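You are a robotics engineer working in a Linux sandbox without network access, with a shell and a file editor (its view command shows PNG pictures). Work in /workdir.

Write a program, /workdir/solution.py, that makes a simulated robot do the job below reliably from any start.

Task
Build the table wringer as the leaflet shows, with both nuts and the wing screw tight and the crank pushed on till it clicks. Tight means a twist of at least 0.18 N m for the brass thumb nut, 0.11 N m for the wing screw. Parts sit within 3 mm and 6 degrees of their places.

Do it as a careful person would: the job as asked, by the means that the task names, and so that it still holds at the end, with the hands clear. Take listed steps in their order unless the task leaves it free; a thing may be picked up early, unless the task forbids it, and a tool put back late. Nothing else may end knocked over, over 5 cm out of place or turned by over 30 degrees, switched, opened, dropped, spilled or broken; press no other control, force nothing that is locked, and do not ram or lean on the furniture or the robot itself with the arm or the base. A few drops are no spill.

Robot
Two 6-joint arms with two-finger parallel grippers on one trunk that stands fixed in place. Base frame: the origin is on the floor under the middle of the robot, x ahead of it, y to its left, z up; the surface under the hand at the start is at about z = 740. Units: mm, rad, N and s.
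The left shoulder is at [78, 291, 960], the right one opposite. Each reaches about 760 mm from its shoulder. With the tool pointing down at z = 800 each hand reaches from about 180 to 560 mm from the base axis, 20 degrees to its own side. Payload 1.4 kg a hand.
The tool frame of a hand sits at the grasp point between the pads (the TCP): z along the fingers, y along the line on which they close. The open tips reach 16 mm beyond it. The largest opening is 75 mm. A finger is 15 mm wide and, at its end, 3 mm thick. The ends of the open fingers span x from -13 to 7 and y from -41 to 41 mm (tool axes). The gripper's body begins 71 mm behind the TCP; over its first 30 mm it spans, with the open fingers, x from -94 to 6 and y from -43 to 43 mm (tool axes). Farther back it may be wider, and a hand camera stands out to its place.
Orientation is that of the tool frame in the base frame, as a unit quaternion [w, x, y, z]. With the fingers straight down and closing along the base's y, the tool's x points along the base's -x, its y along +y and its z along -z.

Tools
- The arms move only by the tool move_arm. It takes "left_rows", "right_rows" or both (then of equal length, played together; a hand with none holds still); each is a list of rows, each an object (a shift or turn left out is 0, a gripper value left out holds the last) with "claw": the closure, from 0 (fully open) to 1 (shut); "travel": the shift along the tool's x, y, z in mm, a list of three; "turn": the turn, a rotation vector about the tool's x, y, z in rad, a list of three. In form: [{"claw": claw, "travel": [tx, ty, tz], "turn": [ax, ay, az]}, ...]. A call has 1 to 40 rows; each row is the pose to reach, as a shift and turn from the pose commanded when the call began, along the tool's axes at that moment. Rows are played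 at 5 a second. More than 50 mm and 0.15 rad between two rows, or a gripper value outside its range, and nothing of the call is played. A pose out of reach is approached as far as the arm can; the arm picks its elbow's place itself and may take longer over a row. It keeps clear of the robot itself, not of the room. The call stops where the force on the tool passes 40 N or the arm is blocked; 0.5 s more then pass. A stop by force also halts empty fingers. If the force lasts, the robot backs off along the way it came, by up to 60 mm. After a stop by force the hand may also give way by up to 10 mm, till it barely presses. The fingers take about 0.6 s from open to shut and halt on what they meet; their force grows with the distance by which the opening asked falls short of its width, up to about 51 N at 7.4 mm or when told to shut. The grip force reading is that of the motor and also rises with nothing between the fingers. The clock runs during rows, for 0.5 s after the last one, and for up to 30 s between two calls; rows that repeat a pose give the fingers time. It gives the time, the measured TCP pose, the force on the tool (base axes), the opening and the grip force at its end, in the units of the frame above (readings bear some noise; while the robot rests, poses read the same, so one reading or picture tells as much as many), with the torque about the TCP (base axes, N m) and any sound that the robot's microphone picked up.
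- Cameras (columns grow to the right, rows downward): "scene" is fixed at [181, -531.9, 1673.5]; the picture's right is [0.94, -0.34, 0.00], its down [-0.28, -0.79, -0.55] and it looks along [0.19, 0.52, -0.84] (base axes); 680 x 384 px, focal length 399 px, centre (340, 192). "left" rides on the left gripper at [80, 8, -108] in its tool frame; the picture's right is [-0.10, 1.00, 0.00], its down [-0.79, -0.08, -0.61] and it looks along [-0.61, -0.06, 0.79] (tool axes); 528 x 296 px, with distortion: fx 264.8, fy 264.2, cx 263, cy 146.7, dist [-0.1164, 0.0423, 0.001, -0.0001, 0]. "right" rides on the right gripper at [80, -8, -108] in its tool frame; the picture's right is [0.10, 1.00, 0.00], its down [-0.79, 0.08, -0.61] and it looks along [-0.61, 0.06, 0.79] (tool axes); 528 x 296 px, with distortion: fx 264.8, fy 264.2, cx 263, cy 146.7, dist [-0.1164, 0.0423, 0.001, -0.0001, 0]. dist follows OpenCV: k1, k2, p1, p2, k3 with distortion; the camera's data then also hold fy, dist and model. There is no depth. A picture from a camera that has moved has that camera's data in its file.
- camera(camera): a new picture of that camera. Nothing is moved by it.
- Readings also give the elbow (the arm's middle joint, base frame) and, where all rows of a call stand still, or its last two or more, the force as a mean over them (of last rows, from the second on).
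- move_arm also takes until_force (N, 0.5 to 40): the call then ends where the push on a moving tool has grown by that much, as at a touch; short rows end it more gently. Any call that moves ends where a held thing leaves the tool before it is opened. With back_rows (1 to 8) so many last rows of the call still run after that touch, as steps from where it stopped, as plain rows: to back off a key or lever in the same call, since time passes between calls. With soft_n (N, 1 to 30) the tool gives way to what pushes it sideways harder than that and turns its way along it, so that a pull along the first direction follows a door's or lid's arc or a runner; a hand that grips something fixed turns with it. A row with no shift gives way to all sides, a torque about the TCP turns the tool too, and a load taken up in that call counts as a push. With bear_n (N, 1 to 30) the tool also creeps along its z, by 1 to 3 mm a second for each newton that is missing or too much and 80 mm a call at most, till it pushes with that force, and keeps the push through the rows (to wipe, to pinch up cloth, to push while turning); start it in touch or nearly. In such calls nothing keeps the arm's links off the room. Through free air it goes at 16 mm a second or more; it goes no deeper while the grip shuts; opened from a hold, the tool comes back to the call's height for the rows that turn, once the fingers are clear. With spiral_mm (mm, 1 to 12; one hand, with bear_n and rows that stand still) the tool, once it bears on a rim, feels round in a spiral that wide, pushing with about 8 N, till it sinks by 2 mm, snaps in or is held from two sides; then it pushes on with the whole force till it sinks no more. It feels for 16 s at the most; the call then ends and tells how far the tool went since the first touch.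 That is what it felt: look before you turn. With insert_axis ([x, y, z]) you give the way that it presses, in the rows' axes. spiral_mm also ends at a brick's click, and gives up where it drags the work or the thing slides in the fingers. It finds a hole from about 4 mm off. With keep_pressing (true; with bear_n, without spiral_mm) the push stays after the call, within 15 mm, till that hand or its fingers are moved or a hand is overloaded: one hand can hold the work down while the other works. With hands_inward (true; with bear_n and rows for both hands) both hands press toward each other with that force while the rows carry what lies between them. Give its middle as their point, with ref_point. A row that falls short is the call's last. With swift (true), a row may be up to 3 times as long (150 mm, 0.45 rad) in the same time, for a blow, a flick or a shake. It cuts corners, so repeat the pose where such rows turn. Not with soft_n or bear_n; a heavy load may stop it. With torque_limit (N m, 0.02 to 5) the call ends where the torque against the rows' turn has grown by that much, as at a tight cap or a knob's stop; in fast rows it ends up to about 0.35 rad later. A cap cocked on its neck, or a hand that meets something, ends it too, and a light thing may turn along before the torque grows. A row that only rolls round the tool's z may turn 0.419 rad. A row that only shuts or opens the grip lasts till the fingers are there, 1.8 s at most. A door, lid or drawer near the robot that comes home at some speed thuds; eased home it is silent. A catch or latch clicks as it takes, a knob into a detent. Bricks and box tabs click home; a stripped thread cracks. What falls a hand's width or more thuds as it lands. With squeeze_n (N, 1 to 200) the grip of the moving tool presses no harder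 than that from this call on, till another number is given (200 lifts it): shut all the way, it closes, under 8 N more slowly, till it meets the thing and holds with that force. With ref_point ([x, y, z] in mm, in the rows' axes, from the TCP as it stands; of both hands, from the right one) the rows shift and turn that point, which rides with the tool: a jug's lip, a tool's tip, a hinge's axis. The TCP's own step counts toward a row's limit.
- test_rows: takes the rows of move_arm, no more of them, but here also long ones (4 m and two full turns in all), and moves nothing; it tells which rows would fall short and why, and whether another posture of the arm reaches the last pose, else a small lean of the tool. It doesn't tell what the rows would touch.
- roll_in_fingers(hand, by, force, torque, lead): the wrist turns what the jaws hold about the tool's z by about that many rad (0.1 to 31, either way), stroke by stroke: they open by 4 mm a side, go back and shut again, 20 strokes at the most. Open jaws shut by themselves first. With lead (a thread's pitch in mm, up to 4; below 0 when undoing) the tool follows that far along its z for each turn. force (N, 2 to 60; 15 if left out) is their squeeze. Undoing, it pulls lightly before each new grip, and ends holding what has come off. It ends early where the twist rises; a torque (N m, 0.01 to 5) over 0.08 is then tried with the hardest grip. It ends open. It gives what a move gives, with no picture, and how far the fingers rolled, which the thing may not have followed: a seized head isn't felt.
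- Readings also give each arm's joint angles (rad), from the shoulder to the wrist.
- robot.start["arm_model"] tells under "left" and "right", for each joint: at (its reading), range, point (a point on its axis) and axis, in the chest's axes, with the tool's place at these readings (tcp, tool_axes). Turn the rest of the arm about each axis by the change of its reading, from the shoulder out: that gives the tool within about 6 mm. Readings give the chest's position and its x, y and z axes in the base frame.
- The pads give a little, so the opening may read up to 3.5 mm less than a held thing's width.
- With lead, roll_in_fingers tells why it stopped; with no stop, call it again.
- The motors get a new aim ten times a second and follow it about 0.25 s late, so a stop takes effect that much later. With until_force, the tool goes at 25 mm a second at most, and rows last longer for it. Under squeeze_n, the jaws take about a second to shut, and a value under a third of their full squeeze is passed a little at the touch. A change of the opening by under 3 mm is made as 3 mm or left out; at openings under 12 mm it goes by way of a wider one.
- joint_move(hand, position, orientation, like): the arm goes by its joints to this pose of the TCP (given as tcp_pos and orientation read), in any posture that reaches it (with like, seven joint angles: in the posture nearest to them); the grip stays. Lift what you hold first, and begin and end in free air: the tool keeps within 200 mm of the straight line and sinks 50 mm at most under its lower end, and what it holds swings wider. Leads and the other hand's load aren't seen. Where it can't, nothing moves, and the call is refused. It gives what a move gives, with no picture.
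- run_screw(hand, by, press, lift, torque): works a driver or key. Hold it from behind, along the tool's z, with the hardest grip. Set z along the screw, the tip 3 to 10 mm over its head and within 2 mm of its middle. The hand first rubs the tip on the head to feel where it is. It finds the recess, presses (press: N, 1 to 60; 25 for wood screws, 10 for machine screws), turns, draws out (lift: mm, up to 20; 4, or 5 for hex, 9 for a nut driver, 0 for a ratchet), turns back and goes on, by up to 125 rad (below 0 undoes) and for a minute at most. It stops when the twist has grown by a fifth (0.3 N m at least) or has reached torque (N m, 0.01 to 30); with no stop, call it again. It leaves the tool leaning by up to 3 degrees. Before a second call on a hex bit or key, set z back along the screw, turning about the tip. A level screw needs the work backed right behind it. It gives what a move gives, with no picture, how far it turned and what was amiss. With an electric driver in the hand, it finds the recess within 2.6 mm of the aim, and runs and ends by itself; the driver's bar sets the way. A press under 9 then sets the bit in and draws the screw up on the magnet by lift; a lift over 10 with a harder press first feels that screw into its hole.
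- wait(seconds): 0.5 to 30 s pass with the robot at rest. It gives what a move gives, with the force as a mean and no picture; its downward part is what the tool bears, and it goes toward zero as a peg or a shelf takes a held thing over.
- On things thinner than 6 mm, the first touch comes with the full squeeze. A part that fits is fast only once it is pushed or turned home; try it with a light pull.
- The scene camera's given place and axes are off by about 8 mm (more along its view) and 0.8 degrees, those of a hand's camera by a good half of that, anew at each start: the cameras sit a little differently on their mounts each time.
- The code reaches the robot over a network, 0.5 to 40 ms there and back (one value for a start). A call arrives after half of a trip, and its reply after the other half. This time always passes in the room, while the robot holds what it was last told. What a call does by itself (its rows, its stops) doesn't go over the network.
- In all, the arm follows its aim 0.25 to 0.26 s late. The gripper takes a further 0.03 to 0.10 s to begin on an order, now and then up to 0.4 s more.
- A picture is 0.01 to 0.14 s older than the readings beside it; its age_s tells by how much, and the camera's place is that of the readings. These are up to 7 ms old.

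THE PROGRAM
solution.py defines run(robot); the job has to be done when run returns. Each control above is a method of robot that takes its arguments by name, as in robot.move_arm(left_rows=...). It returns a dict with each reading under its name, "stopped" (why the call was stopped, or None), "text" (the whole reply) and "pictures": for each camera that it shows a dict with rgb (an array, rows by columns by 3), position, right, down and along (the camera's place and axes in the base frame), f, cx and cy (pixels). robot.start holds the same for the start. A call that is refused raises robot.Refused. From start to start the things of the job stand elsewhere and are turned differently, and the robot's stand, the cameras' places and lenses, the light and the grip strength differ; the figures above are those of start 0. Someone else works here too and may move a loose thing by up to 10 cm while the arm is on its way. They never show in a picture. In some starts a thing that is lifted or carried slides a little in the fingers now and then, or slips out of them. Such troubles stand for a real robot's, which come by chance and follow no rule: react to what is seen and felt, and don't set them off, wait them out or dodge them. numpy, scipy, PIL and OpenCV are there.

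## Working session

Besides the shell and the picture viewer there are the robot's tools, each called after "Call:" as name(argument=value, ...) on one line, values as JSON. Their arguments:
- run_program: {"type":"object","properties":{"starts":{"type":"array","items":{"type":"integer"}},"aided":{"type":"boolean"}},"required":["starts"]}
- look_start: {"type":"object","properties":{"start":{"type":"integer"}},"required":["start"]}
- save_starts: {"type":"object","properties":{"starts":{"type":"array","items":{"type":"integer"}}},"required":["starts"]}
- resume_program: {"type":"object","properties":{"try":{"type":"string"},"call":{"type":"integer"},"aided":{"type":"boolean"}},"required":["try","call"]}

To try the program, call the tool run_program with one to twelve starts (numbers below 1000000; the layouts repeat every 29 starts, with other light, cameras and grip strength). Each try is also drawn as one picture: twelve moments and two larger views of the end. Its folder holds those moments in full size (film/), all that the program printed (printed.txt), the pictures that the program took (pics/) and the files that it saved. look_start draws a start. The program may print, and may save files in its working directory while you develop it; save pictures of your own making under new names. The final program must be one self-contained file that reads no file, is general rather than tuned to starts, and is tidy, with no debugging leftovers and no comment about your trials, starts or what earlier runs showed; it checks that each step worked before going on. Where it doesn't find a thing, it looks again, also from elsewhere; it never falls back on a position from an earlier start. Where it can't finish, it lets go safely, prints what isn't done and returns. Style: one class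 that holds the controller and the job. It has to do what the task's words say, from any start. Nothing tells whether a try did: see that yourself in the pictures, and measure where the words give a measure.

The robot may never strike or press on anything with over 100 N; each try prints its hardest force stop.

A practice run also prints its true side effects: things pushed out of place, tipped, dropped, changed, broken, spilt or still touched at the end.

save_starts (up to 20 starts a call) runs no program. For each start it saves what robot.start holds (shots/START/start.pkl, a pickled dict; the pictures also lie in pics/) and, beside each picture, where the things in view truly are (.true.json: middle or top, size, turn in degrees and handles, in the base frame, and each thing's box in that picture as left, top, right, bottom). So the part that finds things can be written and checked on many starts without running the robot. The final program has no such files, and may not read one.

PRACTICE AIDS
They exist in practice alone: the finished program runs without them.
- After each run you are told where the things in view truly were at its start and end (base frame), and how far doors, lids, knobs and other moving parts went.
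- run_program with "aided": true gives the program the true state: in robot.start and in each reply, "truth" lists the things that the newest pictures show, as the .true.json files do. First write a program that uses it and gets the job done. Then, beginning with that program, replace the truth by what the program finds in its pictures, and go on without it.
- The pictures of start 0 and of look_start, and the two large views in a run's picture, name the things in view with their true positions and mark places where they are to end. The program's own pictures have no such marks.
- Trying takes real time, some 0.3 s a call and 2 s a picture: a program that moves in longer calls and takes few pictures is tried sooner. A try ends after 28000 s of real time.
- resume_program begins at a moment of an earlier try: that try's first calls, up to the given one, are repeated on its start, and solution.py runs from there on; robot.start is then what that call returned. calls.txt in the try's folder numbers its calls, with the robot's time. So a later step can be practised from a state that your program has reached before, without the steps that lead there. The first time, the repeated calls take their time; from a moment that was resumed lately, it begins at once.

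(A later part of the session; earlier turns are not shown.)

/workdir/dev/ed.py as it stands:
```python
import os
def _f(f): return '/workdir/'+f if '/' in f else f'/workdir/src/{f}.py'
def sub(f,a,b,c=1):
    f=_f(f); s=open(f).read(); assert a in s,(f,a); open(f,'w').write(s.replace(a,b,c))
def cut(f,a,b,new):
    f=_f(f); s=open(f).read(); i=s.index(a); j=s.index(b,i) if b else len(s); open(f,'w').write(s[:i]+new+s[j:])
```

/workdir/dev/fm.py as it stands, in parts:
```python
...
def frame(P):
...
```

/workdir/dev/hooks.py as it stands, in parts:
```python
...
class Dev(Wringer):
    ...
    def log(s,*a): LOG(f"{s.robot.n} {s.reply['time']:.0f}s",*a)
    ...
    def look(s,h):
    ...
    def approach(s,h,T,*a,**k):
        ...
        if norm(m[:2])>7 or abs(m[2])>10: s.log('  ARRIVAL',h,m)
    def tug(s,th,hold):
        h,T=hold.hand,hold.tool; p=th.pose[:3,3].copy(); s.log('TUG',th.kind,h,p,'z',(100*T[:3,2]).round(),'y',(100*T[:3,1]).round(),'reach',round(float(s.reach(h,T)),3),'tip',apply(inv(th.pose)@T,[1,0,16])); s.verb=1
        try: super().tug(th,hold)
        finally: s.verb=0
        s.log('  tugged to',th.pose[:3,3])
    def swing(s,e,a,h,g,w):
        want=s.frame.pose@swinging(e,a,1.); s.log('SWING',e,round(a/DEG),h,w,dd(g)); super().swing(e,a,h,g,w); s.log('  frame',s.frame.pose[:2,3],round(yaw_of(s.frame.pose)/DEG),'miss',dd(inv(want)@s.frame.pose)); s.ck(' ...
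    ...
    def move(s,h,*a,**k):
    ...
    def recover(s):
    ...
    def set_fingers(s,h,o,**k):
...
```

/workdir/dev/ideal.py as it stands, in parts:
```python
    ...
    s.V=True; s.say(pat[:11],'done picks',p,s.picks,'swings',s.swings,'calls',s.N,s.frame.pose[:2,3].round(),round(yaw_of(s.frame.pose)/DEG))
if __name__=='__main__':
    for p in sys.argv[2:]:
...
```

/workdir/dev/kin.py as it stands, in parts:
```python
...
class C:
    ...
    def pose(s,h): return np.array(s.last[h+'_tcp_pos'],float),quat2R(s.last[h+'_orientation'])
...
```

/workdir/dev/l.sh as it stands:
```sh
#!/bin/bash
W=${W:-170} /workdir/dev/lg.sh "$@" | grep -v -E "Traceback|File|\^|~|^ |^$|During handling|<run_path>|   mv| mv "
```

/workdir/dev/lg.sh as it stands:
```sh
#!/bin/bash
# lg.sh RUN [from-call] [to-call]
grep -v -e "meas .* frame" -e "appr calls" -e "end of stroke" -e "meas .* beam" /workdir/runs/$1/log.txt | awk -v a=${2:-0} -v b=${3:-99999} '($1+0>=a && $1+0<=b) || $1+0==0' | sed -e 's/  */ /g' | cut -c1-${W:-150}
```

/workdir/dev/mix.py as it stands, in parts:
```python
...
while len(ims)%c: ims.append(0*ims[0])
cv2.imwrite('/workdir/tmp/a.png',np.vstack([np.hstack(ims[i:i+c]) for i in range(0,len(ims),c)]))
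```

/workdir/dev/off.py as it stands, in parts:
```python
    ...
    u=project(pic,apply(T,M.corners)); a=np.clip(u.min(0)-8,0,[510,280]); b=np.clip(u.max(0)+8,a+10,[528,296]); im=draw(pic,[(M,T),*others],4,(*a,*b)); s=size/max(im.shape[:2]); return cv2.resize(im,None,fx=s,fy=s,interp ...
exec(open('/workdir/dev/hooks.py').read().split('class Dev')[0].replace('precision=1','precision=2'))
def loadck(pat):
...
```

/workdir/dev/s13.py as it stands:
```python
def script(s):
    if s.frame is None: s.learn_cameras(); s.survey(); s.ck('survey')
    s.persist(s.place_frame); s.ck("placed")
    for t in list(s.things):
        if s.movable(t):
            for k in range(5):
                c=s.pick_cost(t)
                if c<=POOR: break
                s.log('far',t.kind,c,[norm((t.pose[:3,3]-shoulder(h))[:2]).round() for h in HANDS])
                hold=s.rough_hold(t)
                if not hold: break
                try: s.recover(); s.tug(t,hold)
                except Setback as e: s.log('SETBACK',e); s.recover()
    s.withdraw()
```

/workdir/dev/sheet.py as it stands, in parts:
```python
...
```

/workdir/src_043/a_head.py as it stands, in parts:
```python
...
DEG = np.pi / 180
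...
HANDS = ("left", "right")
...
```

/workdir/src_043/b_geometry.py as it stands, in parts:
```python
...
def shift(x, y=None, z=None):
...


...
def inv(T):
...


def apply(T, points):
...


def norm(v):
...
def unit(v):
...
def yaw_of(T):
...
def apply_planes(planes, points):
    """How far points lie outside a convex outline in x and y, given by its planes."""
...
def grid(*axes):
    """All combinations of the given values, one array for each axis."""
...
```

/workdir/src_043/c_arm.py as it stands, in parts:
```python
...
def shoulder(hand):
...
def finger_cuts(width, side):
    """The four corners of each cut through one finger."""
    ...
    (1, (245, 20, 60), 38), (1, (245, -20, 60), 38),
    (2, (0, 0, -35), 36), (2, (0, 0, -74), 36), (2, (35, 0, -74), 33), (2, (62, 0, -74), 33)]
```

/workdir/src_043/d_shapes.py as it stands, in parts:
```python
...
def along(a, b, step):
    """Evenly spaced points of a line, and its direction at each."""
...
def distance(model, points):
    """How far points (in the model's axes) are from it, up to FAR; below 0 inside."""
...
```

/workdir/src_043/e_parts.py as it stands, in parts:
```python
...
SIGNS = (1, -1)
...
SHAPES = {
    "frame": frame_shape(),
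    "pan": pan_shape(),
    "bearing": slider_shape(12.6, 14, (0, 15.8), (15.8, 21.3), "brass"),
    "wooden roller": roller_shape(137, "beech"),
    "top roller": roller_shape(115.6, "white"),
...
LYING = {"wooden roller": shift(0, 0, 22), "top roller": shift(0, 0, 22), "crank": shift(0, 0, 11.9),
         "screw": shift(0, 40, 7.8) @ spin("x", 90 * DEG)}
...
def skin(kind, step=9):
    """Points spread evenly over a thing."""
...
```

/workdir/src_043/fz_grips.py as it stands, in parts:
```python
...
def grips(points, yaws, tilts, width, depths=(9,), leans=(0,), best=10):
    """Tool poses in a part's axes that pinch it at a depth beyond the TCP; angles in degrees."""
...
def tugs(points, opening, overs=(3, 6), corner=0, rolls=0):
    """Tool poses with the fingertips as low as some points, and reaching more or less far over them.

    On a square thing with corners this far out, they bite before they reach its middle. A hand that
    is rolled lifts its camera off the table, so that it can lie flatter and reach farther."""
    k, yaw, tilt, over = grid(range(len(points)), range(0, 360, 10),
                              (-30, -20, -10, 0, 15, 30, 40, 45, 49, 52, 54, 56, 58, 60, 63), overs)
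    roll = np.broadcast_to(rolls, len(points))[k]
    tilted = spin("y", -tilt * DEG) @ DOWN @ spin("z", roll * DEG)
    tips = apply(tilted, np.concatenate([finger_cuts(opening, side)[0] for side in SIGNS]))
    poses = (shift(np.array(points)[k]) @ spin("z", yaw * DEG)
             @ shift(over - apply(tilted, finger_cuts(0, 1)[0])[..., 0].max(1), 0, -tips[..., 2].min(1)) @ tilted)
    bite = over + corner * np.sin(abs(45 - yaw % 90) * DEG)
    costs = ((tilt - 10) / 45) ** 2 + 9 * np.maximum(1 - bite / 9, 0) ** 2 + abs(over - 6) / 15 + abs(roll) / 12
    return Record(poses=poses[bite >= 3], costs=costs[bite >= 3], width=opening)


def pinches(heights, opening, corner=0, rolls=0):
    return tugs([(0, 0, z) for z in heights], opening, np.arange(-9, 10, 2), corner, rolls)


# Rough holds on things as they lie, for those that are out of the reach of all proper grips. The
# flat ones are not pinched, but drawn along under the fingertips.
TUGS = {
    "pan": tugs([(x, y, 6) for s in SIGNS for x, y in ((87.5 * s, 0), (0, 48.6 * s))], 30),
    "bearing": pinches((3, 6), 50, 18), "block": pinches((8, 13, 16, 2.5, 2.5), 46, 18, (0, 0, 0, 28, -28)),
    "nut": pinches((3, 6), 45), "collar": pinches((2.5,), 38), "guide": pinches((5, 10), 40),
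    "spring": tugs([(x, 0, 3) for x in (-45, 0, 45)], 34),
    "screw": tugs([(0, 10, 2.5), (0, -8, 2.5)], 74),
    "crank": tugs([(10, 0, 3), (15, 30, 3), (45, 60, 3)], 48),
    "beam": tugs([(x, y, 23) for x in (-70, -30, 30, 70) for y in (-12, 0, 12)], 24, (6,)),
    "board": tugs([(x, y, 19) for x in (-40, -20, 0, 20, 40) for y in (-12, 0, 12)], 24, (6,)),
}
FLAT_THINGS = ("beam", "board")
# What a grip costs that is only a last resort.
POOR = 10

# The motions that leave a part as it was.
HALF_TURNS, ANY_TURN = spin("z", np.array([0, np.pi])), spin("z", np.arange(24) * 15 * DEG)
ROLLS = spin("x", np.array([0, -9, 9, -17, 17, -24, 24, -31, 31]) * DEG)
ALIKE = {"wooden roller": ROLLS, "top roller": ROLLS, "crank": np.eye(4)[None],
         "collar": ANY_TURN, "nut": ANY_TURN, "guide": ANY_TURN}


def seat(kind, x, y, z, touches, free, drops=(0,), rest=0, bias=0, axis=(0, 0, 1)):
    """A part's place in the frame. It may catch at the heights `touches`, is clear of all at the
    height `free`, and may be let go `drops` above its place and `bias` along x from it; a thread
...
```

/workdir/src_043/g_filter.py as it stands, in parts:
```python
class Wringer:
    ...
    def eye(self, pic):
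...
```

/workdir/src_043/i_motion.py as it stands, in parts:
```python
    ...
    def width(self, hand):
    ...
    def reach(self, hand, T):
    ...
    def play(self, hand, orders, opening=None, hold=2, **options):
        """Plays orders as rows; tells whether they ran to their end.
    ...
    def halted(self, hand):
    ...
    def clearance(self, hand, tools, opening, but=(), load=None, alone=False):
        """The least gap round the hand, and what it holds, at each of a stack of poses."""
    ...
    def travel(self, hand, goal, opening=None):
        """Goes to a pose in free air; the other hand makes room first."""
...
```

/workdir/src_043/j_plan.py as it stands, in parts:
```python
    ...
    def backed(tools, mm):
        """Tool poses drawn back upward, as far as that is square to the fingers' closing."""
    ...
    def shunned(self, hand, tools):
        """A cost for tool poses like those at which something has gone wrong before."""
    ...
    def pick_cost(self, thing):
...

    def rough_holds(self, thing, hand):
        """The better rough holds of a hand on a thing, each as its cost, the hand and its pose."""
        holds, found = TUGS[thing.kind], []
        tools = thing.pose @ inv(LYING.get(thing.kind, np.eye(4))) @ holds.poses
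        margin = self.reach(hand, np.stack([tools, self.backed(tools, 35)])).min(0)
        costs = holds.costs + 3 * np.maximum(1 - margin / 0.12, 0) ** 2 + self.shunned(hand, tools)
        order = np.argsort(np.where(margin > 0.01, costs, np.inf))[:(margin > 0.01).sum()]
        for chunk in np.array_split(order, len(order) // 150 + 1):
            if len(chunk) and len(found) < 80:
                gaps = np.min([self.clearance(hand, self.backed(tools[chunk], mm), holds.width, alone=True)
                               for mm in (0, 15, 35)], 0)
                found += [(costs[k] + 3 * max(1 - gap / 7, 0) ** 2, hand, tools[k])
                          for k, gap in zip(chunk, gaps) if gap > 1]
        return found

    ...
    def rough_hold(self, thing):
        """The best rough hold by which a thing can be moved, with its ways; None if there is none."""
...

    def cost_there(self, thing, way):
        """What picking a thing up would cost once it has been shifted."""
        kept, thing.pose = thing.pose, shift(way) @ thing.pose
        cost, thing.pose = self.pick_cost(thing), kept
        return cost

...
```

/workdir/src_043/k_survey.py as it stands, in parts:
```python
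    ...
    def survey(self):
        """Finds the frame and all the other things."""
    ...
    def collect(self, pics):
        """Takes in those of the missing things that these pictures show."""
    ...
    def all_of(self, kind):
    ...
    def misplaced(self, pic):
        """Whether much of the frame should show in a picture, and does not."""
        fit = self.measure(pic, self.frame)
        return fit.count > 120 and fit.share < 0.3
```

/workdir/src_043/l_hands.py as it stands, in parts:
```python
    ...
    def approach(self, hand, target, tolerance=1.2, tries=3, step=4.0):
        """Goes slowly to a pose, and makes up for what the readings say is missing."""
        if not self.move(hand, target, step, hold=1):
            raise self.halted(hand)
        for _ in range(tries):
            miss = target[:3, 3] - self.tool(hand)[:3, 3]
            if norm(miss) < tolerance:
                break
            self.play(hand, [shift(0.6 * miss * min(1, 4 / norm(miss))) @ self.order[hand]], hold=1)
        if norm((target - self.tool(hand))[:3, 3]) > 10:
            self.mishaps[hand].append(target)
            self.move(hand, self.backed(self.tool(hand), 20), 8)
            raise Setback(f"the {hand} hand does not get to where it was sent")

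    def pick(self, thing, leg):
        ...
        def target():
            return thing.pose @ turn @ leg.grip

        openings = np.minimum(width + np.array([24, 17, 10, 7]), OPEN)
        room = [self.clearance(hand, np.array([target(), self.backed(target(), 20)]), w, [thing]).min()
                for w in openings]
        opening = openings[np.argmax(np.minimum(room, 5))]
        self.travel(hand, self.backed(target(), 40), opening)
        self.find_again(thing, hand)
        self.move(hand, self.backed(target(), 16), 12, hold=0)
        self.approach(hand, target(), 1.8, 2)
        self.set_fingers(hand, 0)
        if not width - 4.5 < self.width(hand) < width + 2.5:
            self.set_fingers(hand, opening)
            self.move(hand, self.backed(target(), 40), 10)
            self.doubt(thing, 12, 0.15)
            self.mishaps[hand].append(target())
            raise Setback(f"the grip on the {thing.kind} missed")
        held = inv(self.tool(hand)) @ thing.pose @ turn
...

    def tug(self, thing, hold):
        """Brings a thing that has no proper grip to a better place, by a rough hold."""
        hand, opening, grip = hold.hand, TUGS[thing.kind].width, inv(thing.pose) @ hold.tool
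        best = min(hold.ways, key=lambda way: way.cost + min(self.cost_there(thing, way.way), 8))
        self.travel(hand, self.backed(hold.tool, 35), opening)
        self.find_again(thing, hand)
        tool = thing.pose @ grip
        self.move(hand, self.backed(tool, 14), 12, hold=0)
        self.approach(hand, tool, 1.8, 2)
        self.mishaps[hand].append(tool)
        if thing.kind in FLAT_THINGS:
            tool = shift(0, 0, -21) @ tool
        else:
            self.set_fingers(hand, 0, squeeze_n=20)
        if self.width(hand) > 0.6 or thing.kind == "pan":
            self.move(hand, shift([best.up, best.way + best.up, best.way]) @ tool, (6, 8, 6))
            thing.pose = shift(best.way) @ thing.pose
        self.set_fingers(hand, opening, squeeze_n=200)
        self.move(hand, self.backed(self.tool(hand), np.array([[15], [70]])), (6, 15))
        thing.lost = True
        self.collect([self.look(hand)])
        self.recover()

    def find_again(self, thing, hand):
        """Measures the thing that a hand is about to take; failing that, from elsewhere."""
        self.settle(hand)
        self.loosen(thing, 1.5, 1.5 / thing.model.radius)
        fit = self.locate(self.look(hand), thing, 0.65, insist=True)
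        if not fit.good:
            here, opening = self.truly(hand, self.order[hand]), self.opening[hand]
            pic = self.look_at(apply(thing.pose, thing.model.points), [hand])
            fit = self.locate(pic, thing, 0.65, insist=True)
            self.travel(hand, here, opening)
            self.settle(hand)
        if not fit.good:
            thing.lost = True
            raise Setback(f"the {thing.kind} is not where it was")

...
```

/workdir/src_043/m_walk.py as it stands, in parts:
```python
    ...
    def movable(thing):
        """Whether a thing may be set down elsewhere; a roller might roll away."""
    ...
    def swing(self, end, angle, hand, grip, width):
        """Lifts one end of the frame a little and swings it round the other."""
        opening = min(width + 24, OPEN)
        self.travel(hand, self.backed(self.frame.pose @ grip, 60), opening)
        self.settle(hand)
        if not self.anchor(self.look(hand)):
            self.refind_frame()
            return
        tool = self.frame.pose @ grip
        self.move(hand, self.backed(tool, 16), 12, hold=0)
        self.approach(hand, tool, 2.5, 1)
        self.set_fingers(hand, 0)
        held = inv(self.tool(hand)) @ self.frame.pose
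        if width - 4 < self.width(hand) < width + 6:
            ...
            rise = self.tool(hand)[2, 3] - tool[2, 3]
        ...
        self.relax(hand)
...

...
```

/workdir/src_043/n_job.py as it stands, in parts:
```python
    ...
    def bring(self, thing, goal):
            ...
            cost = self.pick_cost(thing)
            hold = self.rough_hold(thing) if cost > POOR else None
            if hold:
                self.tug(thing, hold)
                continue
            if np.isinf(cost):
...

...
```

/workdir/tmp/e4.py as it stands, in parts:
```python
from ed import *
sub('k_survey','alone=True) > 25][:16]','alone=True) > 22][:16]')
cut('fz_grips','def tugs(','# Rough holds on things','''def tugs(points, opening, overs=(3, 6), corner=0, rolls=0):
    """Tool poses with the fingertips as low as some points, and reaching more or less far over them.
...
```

```bash
cd /workdir; cat > tmp/e2.py <<'E'
from ed import *
# --- tugs
cut('fz_grips','def pinches(heights','# What a grip costs','''def pinches(heights, opening, corner=0, rolls=0):
    return [tugs([(0, 0, z) for z in heights], opening, np.arange(-9, 10, 2), corner, rolls)]


def shoves(kind):
    """Fingertips beside each side of a flat thing to push it, or on its top to draw it along."""
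    model, sorts = SHAPES[kind], []
    for way in np.array([(0, 1, 0), (0, -1, 0), (1, 0, 0), (-1, 0, 0)]):
        poses = tugs([(0, 0, 3) - way * (model.high + mm) for mm in (12, 19, 28)], 24, (6,))
        square = abs(poses.poses[:, :3, 1] @ way) < 0.4
        costs = poses.costs + distance(model, apply(poses.poses, (0, 0, 16))) / 15 + abs(way[0])
        sorts.append(Record(poses=poses.poses[square], costs=costs[square], width=24, manner="shove", way=way))
    top = tugs([(x, y, model.pieces[0].high[2] + 7) for x in np.linspace(-0.6, 0.6, 4) * model.high[0]
                for y in (-12, 0, 12)], 24, (6,))
    top.manner, top.costs = "press", top.costs + 8
    return sorts + [top]


# Rough holds on things as they lie, for those that are out of the reach of all proper grips.
TUGS = {
    "pan": [tugs([(x, y, 6) for s in SIGNS for x, y in ((87.5 * s, 0), (0, 48.6 * s))], 30)],
    "bearing": pinches((3, 6), 50, 18), "block": pinches((8, 13, 16, 2.5, 2.5), 46, 18, (0, 0, 0, 28, -28)),
    "nut": pinches((3, 6), 45), "collar": pinches((2.5,), 38), "guide": pinches((5, 10), 40),
    "spring": [tugs([(x, 0, 3) for x in (-45, 0, 45)], 34)],
    "screw": [tugs([(0, 10, 2.5), (0, -8, 2.5)], 74)],
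    "crank": [tugs([(10, 0, 3), (15, 30, 3), (45, 60, 3)], 48)],
    "beam": shoves("beam", 16), "board": shoves("board", 12),
}
''')
sub('fz_grips','def shoves(kind):','def shoves(kind, height):')
sub('fz_grips','model.pieces[0].high[2] + 7','height + 7')
sub('fz_grips','''        poses = tugs([(0, 0, 3) - way * (model.high + mm) for mm in (12, 19, 28)], 24, (6,))
        square = abs(poses.poses[:, :3, 1] @ way) < 0.4
        costs = poses.costs + distance(model, apply(poses.poses, (0, 0, 16))) / 15 + abs(way[0])
        sorts.append(Record(poses=poses.poses[square], costs=costs[square], width=24, manner="shove", way=way))
''','''        side = tugs([(0, 0, 3) - way * (model.high + mm) for mm in (12, 19, 28)], 24, (6,))
        square = abs(side.poses[:, :3, 1] @ way) < 0.4
        costs = side.costs + distance(model, apply(side.poses, (0, 0, 16))) / 15 + 2 * abs(way[0])
        sorts.append(Record(poses=side.poses[square], costs=costs[square], width=24, manner="shove", way=way))
''')
sub('fz_grips','''costs=costs[bite >= 3], width=opening)''','''costs=costs[bite >= 3], width=opening, manner="pinch")''')

cut('j_plan','    def rough_holds(self, thing, hand):','    def cost_there(','''    def holds_of(self, thing, sort, hand):
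        """The better rough holds of one sort that a hand has, each as its cost, the hand and its pose."""
        tools, found = thing.pose @ inv(LYING.get(thing.kind, np.eye(4))) @ sort.poses, []
        margin = self.reach(hand, np.stack([tools, self.backed(tools, 35)])).min(0)
        costs = sort.costs + 3 * np.maximum(1 - margin / 0.12, 0) ** 2 + self.shunned(hand, tools)
        order = np.argsort(np.where(margin > 0.01, costs, np.inf))[:(margin > 0.01).sum()]
        for chunk in np.array_split(order, len(order) // 150 + 1):
            if len(chunk) and len(found) < 80:
                gaps = np.min([self.clearance(hand, self.backed(tools[chunk], mm), sort.width, alone=True)
                               for mm in (0, 15, 35)], 0)
                found += [(costs[k] + 3 * max(1 - gap / 7, 0) ** 2, hand, tools[k])
                          for k, gap in zip(chunk, gaps) if gap > 1]
        return found

    def tug_ways(self, thing, sort, hand, tool, lift):
        """The better shifts along the table that a roughly held thing has room for."""
        length, heading = grid(np.arange(30, 241, 30), np.arange(24) * 15 * DEG)
        ways = np.c_[length * np.cos(heading), length * np.sin(heading), 0 * length]
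        steps = shift(ways[:, None] * np.r_[1:9, 8][:, None] / 8 + np.outer(np.arange(9) < 8, (0, 0, lift)))
        points = apply(thing.pose, skin(thing.kind, 16))
        room = self.gaps(apply(steps, points).reshape(-1, len(points), 3), [thing]).min(1).reshape(-1, 9)
        now, away = self.gaps(points[None], [thing]).min(), norm(steps[..., :3, 3])
        good = (room > np.minimum(now - 2 + away / 10, 18)).all(1) & (room[:, -1] > 15)
        good &= apply_planes(self.table, apply(steps[:, -1], points)).max(1) < -10
        good &= self.reach(hand, steps @ tool).min(1) > 0.01
        if sort.manner == "shove":
            good &= (ways @ thing.pose[:3, :3] @ sort.way > 0.92 * length) & (length < 130)
        spans = norm(apply(steps[:, -1] @ thing.pose, thing.model.middle)[:, :2] - shoulder(hand)[:2])
        wish = np.maximum(abs(spans - 370) - 90, 0) / 25 + length / 150 - np.minimum(room[:, -1], 45) / 30
        wish += self.shunned(hand, steps[:, -1] @ tool) + lift / 18
        order, found = np.argsort(np.where(good, wish, np.inf))[:good.sum()], []
        for k in order:
            if len(found) < 12:
                gap = self.clearance(hand, steps[k] @ tool, sort.width, [thing], alone=True)
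                if (gap > np.minimum(away[k] / 10, 6)).all():
                    found.append(Record(cost=wish[k], way=ways[k], up=np.array([0, 0, lift]),
                                        sort=sort, hand=hand, tool=tool))
        return found

    def tug_choices(self, thing):
        """The ways in which a thing can be moved by the best rough hold of each sort."""
        for sort in () if thing.seat else TUGS.get(thing.kind, ()):
            holds, tried = [hold for hand in HANDS for hold in self.holds_of(thing, sort, hand)], []
            for cost, hand, tool in sorted(holds, key=lambda hold: hold[0]):
                if len(tried) < 5 and all(norm((tool - other)[:3, :3].ravel()) > 0.3 for other in tried):
                    tried.append(tool)
                    ways = [way for lift in ((0,) if thing.model.radius > 70 else (7, 55))
                            for way in self.tug_ways(thing, sort, hand, tool, lift)]
                    for way in ways:
                        way.cost += cost / 3
                        yield way
                    if ways:
                        break

    def handy(self, thing):
        """Whether a hand can get hold of a thing in some way."""
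        return np.isfinite(self.pick_cost(thing)) or any(self.tug_choices(thing))

''')
cut('l_hands','    def tug(self, thing, hold):','    def find_again(','''    def press(self, hand):
        """Bears down with the fingertips; gives how far it had to aim below them."""
        before = self.reply[hand + "_force"][2]
        for mm in range(6, 25, 3):
            self.play(hand, [shift(0, 0, -3 if mm > 6 else -6) @ self.order[hand]], hold=1)
            if self.reply[hand + "_force"][2] > max(before, 0) + 9:
                break
        return mm

    def tug(self, thing, choices):
        """Brings a thing that has no proper grip to a better place, by a rough hold."""
        best = min(choices, key=lambda choice: choice.cost + min(self.cost_there(thing, choice.way), 8))
        hand, sort, grip = best.hand, best.sort, inv(thing.pose) @ best.tool
        self.travel(hand, self.backed(best.tool, 35), sort.width)
        self.find_again(thing, hand)
        tool = thing.pose @ grip
        self.approach(hand, tool, 1.8, 2)
        self.mishaps[hand].append(tool)
        path = np.array([best.up, best.way + best.up, best.way])
        if sort.manner == "shove":
            path = path + np.outer((0, 9, 3), unit(best.way))
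        elif sort.manner == "press":
            tool = shift(0, 0, -self.press(hand)) @ tool
        else:
            self.set_fingers(hand, 0, squeeze_n=20)
        if self.width(hand) > 0.6 or thing.kind == "pan":
            self.move(hand, shift(path) @ tool, (6, 8, 6))
            thing.pose = shift(best.way) @ thing.pose
        self.set_fingers(hand, sort.width, squeeze_n=200)
        self.move(hand, self.backed(self.tool(hand), np.array([[15], [70]])), (6, 15))
        thing.lost = True
        self.collect([self.look(hand)])
        self.recover()

''')
sub('n_job','''            hold = self.rough_hold(thing) if cost > POOR else None
            if hold:
                self.tug(thing, hold)
''','''            choices = list(self.tug_choices(thing)) if cost > POOR else []
            if choices:
                self.tug(thing, choices)
''')
# --- approach in one call
sub('l_hands','''        if not self.move(hand, target, step, hold=1):
            raise self.halted(hand)
        for _ in range(tries):''','''        if not self.move(hand, [self.backed(target, 16), target], (12, step), hold=1, until_force=26):
            self.mishaps[hand].append(target)
            raise self.halted(hand)
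        for _ in range(tries):''')
sub('l_hands','''        self.move(hand, self.backed(target(), 16), 12, hold=0)
''','')
sub('m_walk','''        self.move(hand, self.backed(tool, 16), 12, hold=0)
''','')
sub('c_arm','''(2, (35, 0, -74), 33), (2, (62, 0, -74), 33)]''','''(2, (35, 0, -74), 33), (2, (62, 0, -74), 33)] + [
    (2, (87, 20 * np.sin(a), 20 * np.cos(a) - 74), 14) for a in np.arange(8) * 45 * DEG]''')
sub('k_survey','fit.count > 120 and fit.share < 0.3','fit.count > 120 and fit.share < 0.45')
# --- hooks
cut('dev/hooks.py','    def tug(s,th,hold):','    def swing(s','''    def tug(s,th,ch):
        b=min(ch,key=lambda c:c.cost+min(s.cost_there(th,c.way),8))
        h,T=b.hand,b.tool; p=th.pose[:3,3].copy(); s.log('TUG',th.kind,h,b.sort.manner,p,'way',b.way,'z',(100*T[:3,2]).round(),'y',(100*T[:3,1]).round(),'reach',round(float(s.reach(h,T)),3),'tip',apply(inv(th.pose)@T,[1,0,16])); s.verb=1
        try: super().tug(th,[b])
        finally: s.verb=0
        s.log('  tugged to',th.pose[:3,3],round(yaw_of(th.pose)/DEG))
''')
sub('dev/s13.py','hold=s.rough_hold(t)','hold=list(s.tug_choices(t))')
E
PYTHONPATH=dev python3 tmp/e2.py; cat > dev/far.py <<'E'
exec(open('/workdir/dev/off.py').read())
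import os
L={}
for f in sorted(glob.glob('/workdir/runs/*/ck*survey.pkl')):
    r=f.split('/')[-2]; L[int(r.split('start')[1])%29]=r
for lay in sorted(L):
    if len(sys.argv)>1 and str(lay) not in sys.argv[1:]: continue
    s=loadck(L[lay]+'/ck*survey')
    for t in s.things:
        if s.movable(t):
            c=s.pick_cost(t)
            if c>POOR:
                t0=time.time(); H=list(s.tug_choices(t))
                d=min(norm((apply(t.pose,t.model.middle)-shoulder(k))[:2]) for k in HANDS)
                if H:
                    h=min(H,key=lambda way: way.cost+min(s.cost_there(t,way.way),8)); w=h.way; t0=time.time()-t0
                    T=h.tool; hd=unit(T[:3,2]*(1,1,0)+1e-9); over=max((apply(T,finger_cuts(0,1)[0])-t.pose[:3,3])@hd)
                    print(lay,L[lay],t.kind,t.pose[:2,3].round(),round(yaw_of(t.pose)/DEG),f'd {d:.0f} c {c:.0f}',h.hand,h.sort.manner,f'tilt {np.degrees(np.arccos(-T[2,2])):.0f} reach {s.reach(h.hand,T):.3f} gap {s.clearance(h.hand,T[None],h.sort.width,alone=True)[0]:.1f} lift {h.up[2]} ways {len(H)}',w.round(),f'then {s.cost_there(t,w):.1f} cpu {t0:.1f}',flush=True)
                else: print(lay,L[lay],t.kind,f'd {d:.0f} c {c:.0f} NONE cpu {time.time()-t0:.1f}',flush=True)
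E
export OMP_NUM_THREADS=1; (python3 dev/far.py $(seq 0 14) > tmp/f1.txt &  python3 dev/far.py $(seq 15 28) > tmp/f2.txt; wait); cat tmp/f1.txt tmp/f2.txt
```

```text
0 043_start203 board [ 601. -187.] 95 d 552 c inf right shove tilt 40 reach 0.148 gap 8.5 lift 0 ways 27 [ -8. -29.   0.] then inf cpu 2.1
1 038_start88 screw [ 586. -510.] -12 d 572 c inf right pinch tilt 30 reach 0.241 gap 8.0 lift 7 ways 24 [-62. 232.   0.] then 1.2 cpu 0.4
4 043_start207 bearing [743. 243.] 37 d 686 c inf left pinch tilt 54 reach 0.094 gap 5.8 lift 7 ways 7 [-15. -26.   0.] then inf cpu 0.6
4 043_start207 nut [ 770. -340.] 0 d 711 c inf right pinch tilt 54 reach 0.014 gap 9.2 lift 55 ways 24 [-156.  -90.    0.] then 0.1 cpu 0.6
5 040_start121 block [544.   7.] 55 d 565 c inf right pinch tilt 30 reach 0.310 gap 7.2 lift 7 ways 23 [-87. -23.   0.] then 0.0 cpu 1.2
6 040_start122 beam [226. 155.] 87 d 220 c inf left shove tilt 0 reach 0.156 gap 7.0 lift 0 ways 9 [  8. -29.   0.] then 0.0 cpu 2.5
6 040_start122 screw [ 597. -289.] 153 d 552 c inf right pinch tilt 30 reach 0.293 gap 8.0 lift 7 ways 24 [ -60. -104.    0.] then 2.0 cpu 0.4
7 040_start123 beam [192. -38.] 87 d 293 c inf left press tilt 0 reach 0.685 gap 6.9 lift 0 ways 3 [ 0. 30.  0.] then inf cpu 1.8
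7 040_start123 bearing [232. 165.] 105 d 219 c inf left pinch tilt 15 reach 0.242 gap 11.0 lift 55 ways 20 [106. 106.   0.] then 0.0 cpu 1.3
8 042_start182 board [576. -26.] 101 d 585 c 13 right shove tilt 45 reach 0.107 gap 2.8 lift 0 ways 21 [ -0. -30.   0.] then 1.1 cpu 2.7
8 042_start182 screw [ 732. -134.] -135 d 678 c inf right pinch tilt 49 reach 0.173 gap 8.0 lift 7 ways 24 [-170. -170.    0.] then 1.2 cpu 0.6
9 038_start96 block [555. 136.] 60 d 521 c inf left pinch tilt 15 reach 0.187 gap 9.0 lift 7 ways 24 [-60.   0.   0.] then 0.0 cpu 1.3
9 038_start96 screw [ 658. -165.] 177 d 622 c inf right pinch tilt 40 reach 0.154 gap 8.0 lift 7 ways 24 [-120. -208.    0.] then 1.2 cpu 0.5
10 041_start155 beam [224. 204.] 84 d 190 c inf left shove tilt 0 reach 0.238 gap 7.0 lift 0 ways 17 [  8. -29.   0.] then 0.1 cpu 2.1
10 041_start155 screw [ 280. -182.] -142 d 247 c 13 left pinch tilt 15 reach 0.489 gap 7.7 lift 7 ways 24 [30. 52.  0.] then 1.2 cpu 1.2
11 043_start214 board [ 712. -425.] 98 d 664 c inf right press tilt 40 reach 0.151 gap 7.5 lift 0 ways 24 [-208. -120.    0.] then 0.0 cpu 1.0
12 043_start215 board [ 575. -317.] 92 d 516 c 12 right press tilt 15 reach 0.213 gap 7.2 lift 0 ways 9 [ -0. -60.   0.] then 1.3 cpu 2.1
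12 043_start215 board [ 719. -420.] 25 d 670 c inf right press tilt 40 reach 0.175 gap 7.5 lift 0 ways 14 [-58. -16.   0.] then 0.4 cpu 0.6
12 043_start215 screw [ 536. -575.] 150 d 551 c inf right pinch tilt 30 reach 0.289 gap 8.0 lift 7 ways 24 [-87.  23.   0.] then 1.2 cpu 0.5
12 043_start215 collar d 679 c inf NONE cpu 0.1
14 042_start188 block [ 656. -174.] -11 d 610 c inf right pinch tilt 40 reach 0.172 gap 7.8 lift 55 ways 24 [-120. -208.    0.] then 0.0 cpu 0.9
14 042_start188 bearing [606.  65.] 58 d 594 c inf left pinch tilt 30 reach 0.178 gap 10.6 lift 7 ways 15 [-26. -15.   0.] then 0.2 cpu 1.1
14 042_start188 bearing [597. 239.] 113 d 540 c inf left pinch tilt 30 reach 0.531 gap 8.0 lift 7 ways 24 [-60.   0.   0.] then 0.0 cpu 0.7
15 041_start160 board [ 665. -111.] 152 d 633 c 12 right press tilt 30 reach 0.139 gap 7.5 lift 0 ways 16 [-52. -30.   0.] then 0.2 cpu 1.2
17 040_start133 screw [ 666. -178.] -10 d 608 c inf right pinch tilt 30 reach 0.174 gap 8.0 lift 7 ways 24 [-120.    0.    0.] then 1.2 cpu 0.4
18 036_start76 bearing [229. 171.] 93 d 213 c inf left pinch tilt 15 reach 0.241 gap 8.2 lift 55 ways 24 [ 120. -208.    0.] then 0.0 cpu 1.0
19 043_start222 beam [192. 110.] 90 d 231 c inf left press tilt 0 reach 0.388 gap 6.9 lift 0 ways 7 [ -0. -60.   0.] then inf cpu 1.5
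20 043_start223 screw [ 356. -224.] 101 d 335 c inf right pinch tilt 15 reach 0.423 gap 7.4 lift 7 ways 14 [-60.   0.   0.] then 2.0 cpu 0.6
21 036_start79 bearing [589. 136.] 157 d 554 c inf left pinch tilt 30 reach 0.411 gap 11.0 lift 7 ways 24 [-75. 130.   0.] then 0.0 cpu 1.2
22 043_start225 board [ 620. -257.] 95 d 562 c inf right shove tilt 40 reach 0.154 gap 8.5 lift 0 ways 24 [ -8. -29.   0.] then inf cpu 2.1
22 043_start225 screw [ 629. -451.] -39 d 577 c inf right pinch tilt 30 reach 0.252 gap 8.0 lift 7 ways 24 [-145.  -39.    0.] then 1.2 cpu 0.5
22 043_start225 bearing d 642 c inf NONE cpu 1.2
23 043_start226 bearing [656. 246.] 160 d 598 c inf left pinch tilt 30 reach 0.168 gap 8.5 lift 7 ways 24 [-42.  42.   0.] then 3.1 cpu 0.6
25 040_start112 beam [198. 214.] 92 d 163 c inf left press tilt 0 reach 0.384 gap 6.9 lift 0 ways 11 [ 42. -42.   0.] then 0.0 cpu 1.9
25 040_start112 block [ 180. -114.] 133 d 221 c inf left pinch tilt 10 reach 0.504 gap 3.5 lift 7 ways 10 [15. 26.  0.] then 0.2 cpu 8.8
25 040_start112 block [570. -40.] 106 d 572 c inf right pinch tilt 30 reach 0.225 gap 6.4 lift 7 ways 11 [ 0. 30.  0.] then 0.1 cpu 1.5
28 043_start202 screw [ 548. -308.] 83 d 518 c inf right pinch tilt 15 reach 0.243 gap 7.7 lift 55 ways 24 [-105.  182.    0.] then 2.2 cpu 0.3
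28 043_start202 bearing d 679 c inf NONE cpu 0.5
28 043_start202 block [ 794. -260.] 73 d 735 c inf right pinch tilt 60 reach 0.038 gap 5.1 lift 7 ways 22 [-30.   0.   0.] then inf cpu 1.0
```

```bash
cd /workdir; cat > dev/top.py <<'E'
exec(open('/workdir/dev/off.py').read())
def top(s,title=''):
    k=.5; im=np.full((400,700,3),235,'u1')
    def px(p): p=np.asarray(p); return np.stack([350-p[...,1]*k,440-p[...,0]*k],-1).round().astype('i4')
    cv2.fillConvexPoly(im,px([(100,-400),(157,-400),(157,400),(100,400)]),(90,90,90))
    for h in HANDS:
        cv2.circle(im,tuple(px(shoulder(h)[:2]).tolist()),int(560*k),(200,200,255),1)
    for t in sorted(s.things,key=lambda t:t.pose[2,3]):
        P=apply(t.pose,t.model.points); c={'frame':(60,160,60),'beam':(200,40,40),'board':(200,160,90),'spring':(40,60,220),'crank':(220,90,90)}.get(t.kind,(110,110,110))
        for p in px(P[:,:2]): cv2.circle(im,tuple(p.tolist()),1,c,-1)
        cv2.putText(im,t.kind[:4],tuple((px(t.pose[:2,3])+(5,-5)).tolist()),0,.35,(0,0,0),1)
    cv2.putText(im,title,(5,390),0,.6,(0,0,0),1); return im
if __name__=='__main__':
    I=[top(loadck(a if '/' in a else a+'/ck*survey'),a) for a in sys.argv[1:]]
    if len(I)%2: I.append(0*I[0])
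    cv2.imwrite('/workdir/tmp/a.png',np.vstack([np.hstack(I[i:i+2]) for i in range(0,len(I),2)])[...,::-1])
E
OMP_NUM_THREADS=1 python3 dev/top.py 043_start222 040_start123 043_start203 043_start225 043_start215 040_start112; dev/l.sh 043_start222 | grep -E "walks|SWING|PLAN|TUG|INSTALL" | head -20 | cut -c1-200
```

```text
44 57s walks 239 (5.0, [(-1, -45)], ['board', 'block'], array([411., 67.]), 66)
44 57s PLAN pan left cost 2.7 tilt 30 lean 0 at [ 0. 48.6 13. ] [250.2 549.8 740. ] -> [411.5 66.7 762. ] cpu 0.3
44 57s PLAN wooden roller left cost 2.4 tilt 10 lean 0 at [19.1 0. -4.9] [436.2 466.6 770. ] -> [411.5 66.7 820. ] cpu 1.5
44 57s PLAN top roller left cost 2.2 tilt 10 lean 0 at [ 0.9 0. -4.9] [513.3 438.6 770. ] -> [411.5 66.7 864. ] cpu 1.0
44 57s PLAN board right cost 2.0 tilt 10 lean 0 at [-0.1 0. 11. ] [ 425.3 -133.1 740. ] -> [ 340. -480. 740.] cpu 0.2
60 112s PLAN block right cost 2.0 tilt 10 lean 0 at [ 0. 0. 21.] [337.6 -44.5 740. ] -> [ 370. -180. 740.] cpu 0.1
75 132s SWING -1 -45 right 15 [-100. 22.2 167.4] [107.3 107.3 -33.8]
90 158s PLAN pan left cost 2.6 tilt 30 lean 0 at [ 0. 48.6 13. ] [250. 550.2 740. ] -> [409.6 79.8 762. ] cpu 0.3
90 158s PLAN wooden roller left cost 2.4 tilt 10 lean 0 at [19.1 0. -4.9] [436.2 466.6 770. ] -> [409.6 79.8 820. ] cpu 1.5
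90 158s PLAN top roller left cost 2.3 tilt 10 lean 0 at [ 0.9 0. -4.9] [513.3 438.6 770. ] -> [409.6 79.8 864. ] cpu 0.8
90 158s PLAN guide left cost 2.0 tilt 10 lean 0 at [ 0.3 0. 13. ] [322.2 139.9 740. ] -> [340. 330. 740.] cpu 0.2
108 203s INSTALL pan [ 0. 0. 14.]
108 203s PLAN pan left cost 3.7 tilt 10 lean 0 at [20. 48.6 13. ] [249.9 550.2 740. ] -> [409.5 79.8 762. ] cpu 0.2
163 269s INSTALL bearing [100. 0. 58.]
163 269s PLAN bearing left cost 8.0 tilt 30 lean 0 at [ 0. 0. 15.] [280.2 422.8 740. ] -> [447.7 172. 868. ] cpu 0.3
194 312s INSTALL bearing [-100. 0. 58.]
194 312s PLAN bearing left cost 2.6 tilt 10 lean 0 at [ 0. 0. 15.] [558.7 288.6 740. ] -> [340. -90. 740.] cpu 0.4
194 312s PLAN bearing right cost 4.3 tilt -30 lean 0 at [ 0. 0. 15.] [340. -90. 740.] -> [371.5 -12.7 858. ] cpu 0.4
210 340s PLAN bearing right cost 3.8 tilt -30 lean 0 at [ 0. 0. 15.] [340.5 -89.5 740. ] -> [371.5 -12.7 858. ] cpu 0.1
244 393s INSTALL wooden roller [ 0. 0. 80.]
```

View /workdir/tmp/a.png

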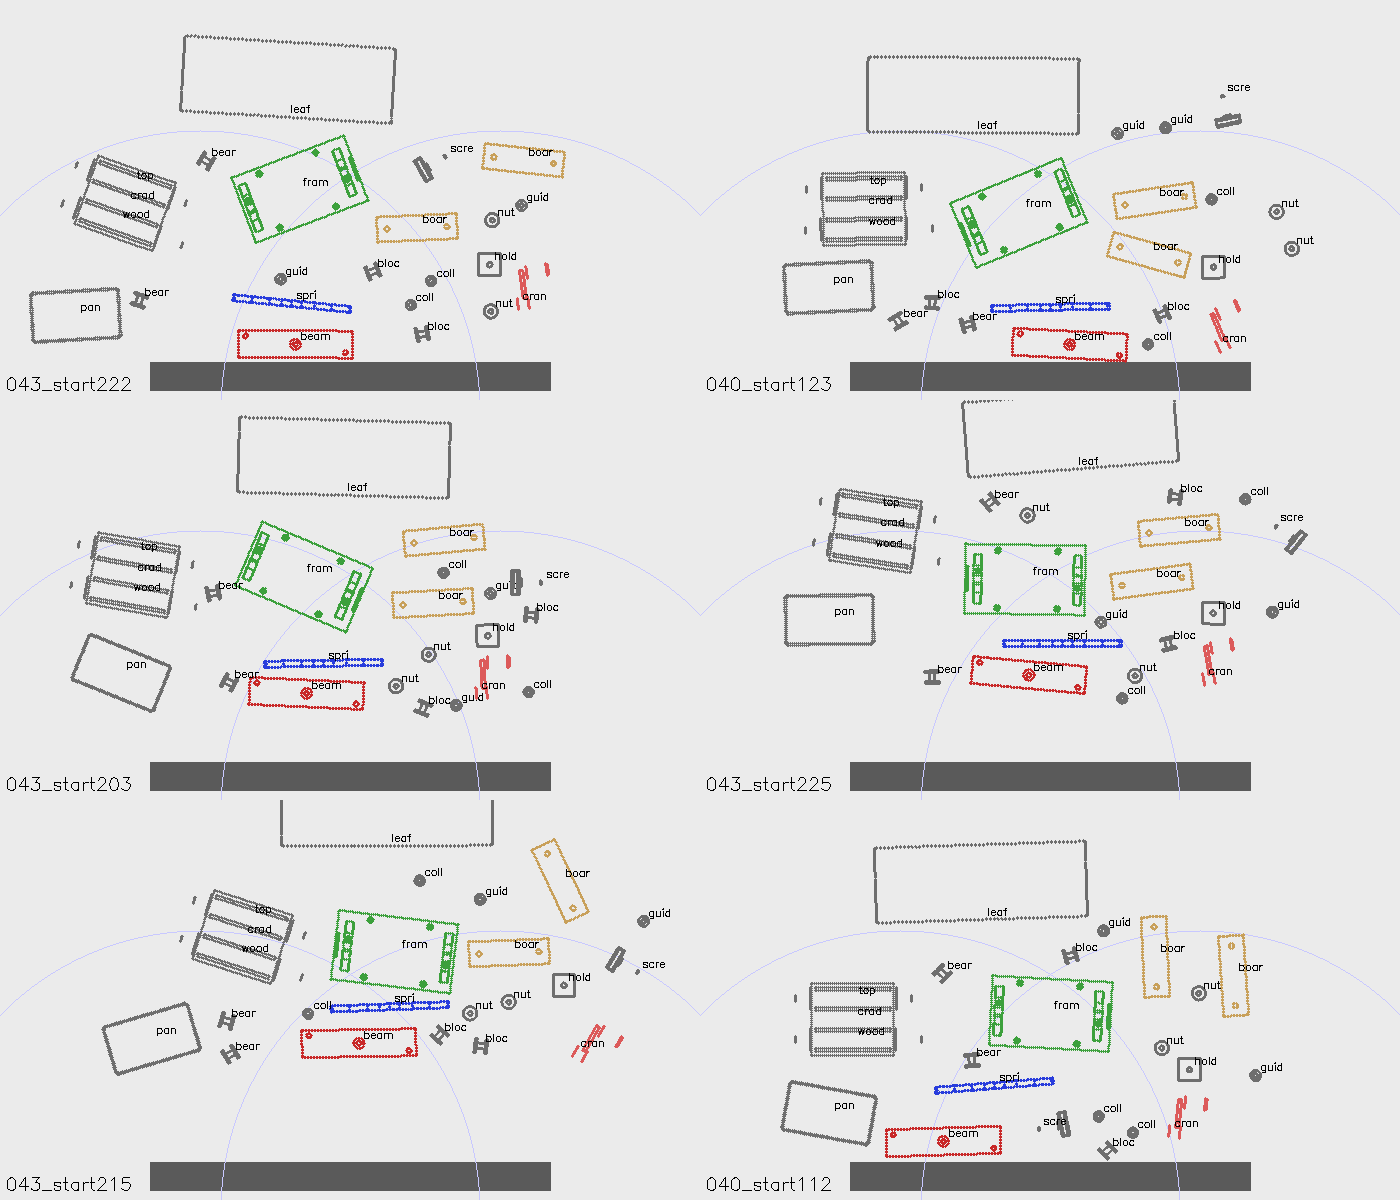

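```bash
cd /workdir; cat > tmp/t1.py <<'E'
exec(open('/workdir/dev/off.py').read())
def show(s,t):
    H=list(s.tug_choices(t)); print(t.kind,t.pose[:2,3].round(),round(yaw_of(t.pose)/DEG),'cost',s.pick_cost(t),'frame',s.frame.pose[:2,3].round(),round(yaw_of(s.frame.pose)/DEG))
    for sort in TUGS[t.kind]:
        W=[h for h in H if h.sort is sort]
        hs=[h for hand in HANDS for h in s.holds_of(t,sort,hand)]
        if W:
            c=[w.cost+min(s.cost_there(t,w.way),8) for w in W]; h=W[np.argmin(c)]
            print('  ',sort.manner,getattr(sort,'way',''),len(hs),len(W),h.hand,h.way.round(),f'{min(c):.1f} then {s.cost_there(t,h.way):.1f}',(100*h.tool[:3,2]).round())
        else: print('  ',sort.manner,getattr(sort,'way',''),len(hs),'no ways')
if __name__=='__main__':
  for r,ck,kind in (('043_start222','spring','beam'),('040_start123','spring','beam'),('040_start112','spring','beam'),('043_start203','screw','board'),('043_start215','screw','board'),('043_start225','beam','board')):
    try: s=loadck(f'{r}/ck*{ck}')
    except Exception as e: print(r,'no ck'); continue
    print(r)
    for t in s.all_of(kind):
        if not t.seat and s.pick_cost(t)>POOR: show(s,t)
E
OMP_NUM_THREADS=1 python3 tmp/t1.py
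```

```text
043_start222
beam [192. 111.] 90 cost inf frame [410.  80.] 68
   shove [0 1 0] 2 no ways
   shove [ 0 -1  0] 0 no ways
   shove [1 0 0] 0 no ways
   shove [-1  0  0] 0 no ways
   press  187 12 left [ 42. -42.   0.] 2.3 then 0.0 [   0.    0. -100.]
040_start123
040_start112 no ck
043_start203
board [ 600. -187.] 95 cost inf frame [443. 132.] 28
   shove [0 1 0] 30 3 right [-29.  -8.   0.] 10.2 then inf [ 64.   6. -77.]
   shove [ 0 -1  0] 73 3 right [29. -8.  0.] 12.9 then inf [ 50.   5. -87.]
   shove [1 0 0] 16 6 right [-31. 116.   0.] 7.1 then 2.1 [ 27. -58. -77.]
   shove [-1  0  0] 30 3 left [ -8. -29.   0.] 19.6 then inf [ 32. -68. -66.]
   press  236 12 right [-52. -30.   0.] 4.5 then 0.2 [ 45.  21. -87.]
043_start215
board [ 589. -392.] 92 cost inf frame [ 430. -161.] -133
   shove [0 1 0] 31 no ways
   shove [ 0 -1  0] 6 no ways
   shove [1 0 0] 17 2 right [-16.  58.   0.] 11.6 then 11.8 [ 14. -63. -77.]
   shove [-1  0  0] 34 2 right [ -8. -29.   0.] 13.1 then 11.8 [  7. -16. -98.]
   press  143 6 right [-15.  26.   0.] 6.6 then 1.5 [ 46.  19. -87.]
board [ 718. -420.] 25 cost inf frame [ 430. -161.] -133
   shove [0 1 0] 0 no ways
   shove [ 0 -1  0] 9 no ways
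   shove [1 0 0] 19 3 right [21. 21.  0.] 17.5 then inf [ 62.  17. -77.]
   shove [-1  0  0] 0 no ways
   press  85 11 right [ 0. 30.  0.] 12.4 then 1.6 [ 64.  -5. -77.]
043_start225
board [ 619. -257.] 95 cost inf frame [374.  61.] -114
   shove [0 1 0] 39 no ways
   shove [ 0 -1  0] 57 9 right [29.  8.  0.] 12.6 then inf [ 50.   4. -87.]
   shove [1 0 0] 9 8 right [-8. 29.  0.] 12.6 then inf [ 27. -58. -77.]
   shove [-1  0  0] 12 6 right [ -8. -29.   0.] 12.6 then inf [ 17.  62. -77.]
   press  140 12 right [-26.  15.   0.] 13.7 then inf [ 50.  -4. -87.]
```

```bash
cd /workdir; cat > tmp/e3.py <<'E'
from ed import *
sub('fz_grips','''def shoves(kind, height):
    """Fingertips beside each side of a flat thing to push it, or on its top to draw it along."""
    model, sorts = SHAPES[kind], []
''','''def presses(points, opening, toll, manner="press"):
    """Fingertips on top of a flat thing, to draw it along."""
    top = tugs(points, opening, (6,))
    return [Record(poses=top.poses, costs=top.costs + toll, width=opening, manner=manner)]


def shoves(kind):
    """For each side of a flat thing, fingertips beside it to push it."""
    model, sorts = SHAPES[kind], []
''')
cut('fz_grips','    top = tugs([(x, y, height + 7)','# Rough holds on things as they lie','''    return sorts


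''')
sub('fz_grips','''    "beam": shoves("beam", 16), "board": shoves("board", 12),
''','''    "beam": (shoves("beam") + presses([(0, 0, 23)], 38, 2, "press and pinch")
             + presses([(x, y, 23) for x in (-70, -30, 30, 70) for y in (-12, 0, 12)], 24, 10)),
    "board": shoves("board") + presses([(x, y, 19) for x in range(-40, 41, 20) for y in (-12, 0, 12)], 24, 8),
''')
sub('l_hands','''        if sort.manner == "shove":
            path = path + np.outer((0, 9, 3), unit(best.way))
        elif sort.manner == "press":
            tool = shift(0, 0, -self.press(hand)) @ tool
        else:
            self.set_fingers(hand, 0, squeeze_n=20)
''','''        if "press" in sort.manner:
            tool = shift(0, 0, -self.press(hand)) @ tool
        if "pinch" in sort.manner:
            self.set_fingers(hand, 0, squeeze_n=20)
        if sort.manner != "pinch":
            path = path + np.outer((0, 9, 3), unit(best.way))
''')
sub('l_hands','max(before, 0) + 9','max(before, 0) + 7')
sub('l_hands','''        if self.width(hand) > 0.6 or thing.kind == "pan":''','''        if self.width(hand) > 0.6 or thing.kind in ("pan", "beam"):''')
E
PYTHONPATH=dev python3 tmp/e3.py; OMP_NUM_THREADS=1 python3 tmp/t1.py | head -9; grep -n "def distance" -A22 src/d_shapes.py
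```

```text
043_start222
beam [192. 111.] 90 cost inf frame [410.  80.] 68
   shove [0 1 0] 2 no ways
   shove [ 0 -1  0] 0 no ways
   shove [1 0 0] 0 no ways
   shove [-1  0  0] 0 no ways
   press and pinch  41 12 left [60.  0.  0.] 1.1 then 0.0 [   0.    0. -100.]
   press  170 12 left [ 42. -42.   0.] 3.0 then 0.0 [   0.    0. -100.]
040_start123
104:def distance(model, points):
105-    """How far points (in the model's axes) are from it, up to FAR; below 0 inside."""
106-    cell = 2.5 if model.radius < 200 else 8.0
107-    origin = model.low - FAR
108-    if model.field is None:
109-        size = np.ceil((model.high + FAR - origin) / cell).astype(int) + 1
110-        model.field = np.full(size, FAR, "f4")
111-        for piece in model.pieces:
112-            first = ((piece.corners.min(0) - FAR - origin) / cell).astype(int)
113-            last = ((piece.corners.max(0) + FAR - origin) / cell).astype(int) + 1
114-            window = tuple(slice(a, b) for a, b in zip(first, last))
115-            cells = [(o + cell * i).astype("f4") for o, i in zip(origin, np.ogrid[window])]
116-            gaps = [sum(n * c for n, c in zip(plane, cells) if abs(n) > 1e-9) - plane[3]
117-                    for plane in piece.planes]
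118-            side, end = gaps[0], np.maximum(gaps[-1], gaps[-2])
119-            for gap in gaps[1:-2]:
120-                side = np.maximum(side, gap)
121-            gap = np.where((side > 0) & (end > 0), np.hypot(side, end), np.maximum(side, end))
122-            model.field[window] = np.minimum(model.field[window], gap)
123-    return map_coordinates(model.field, ((points - origin) / cell).T, order=1, cval=FAR)
124-
125-
```

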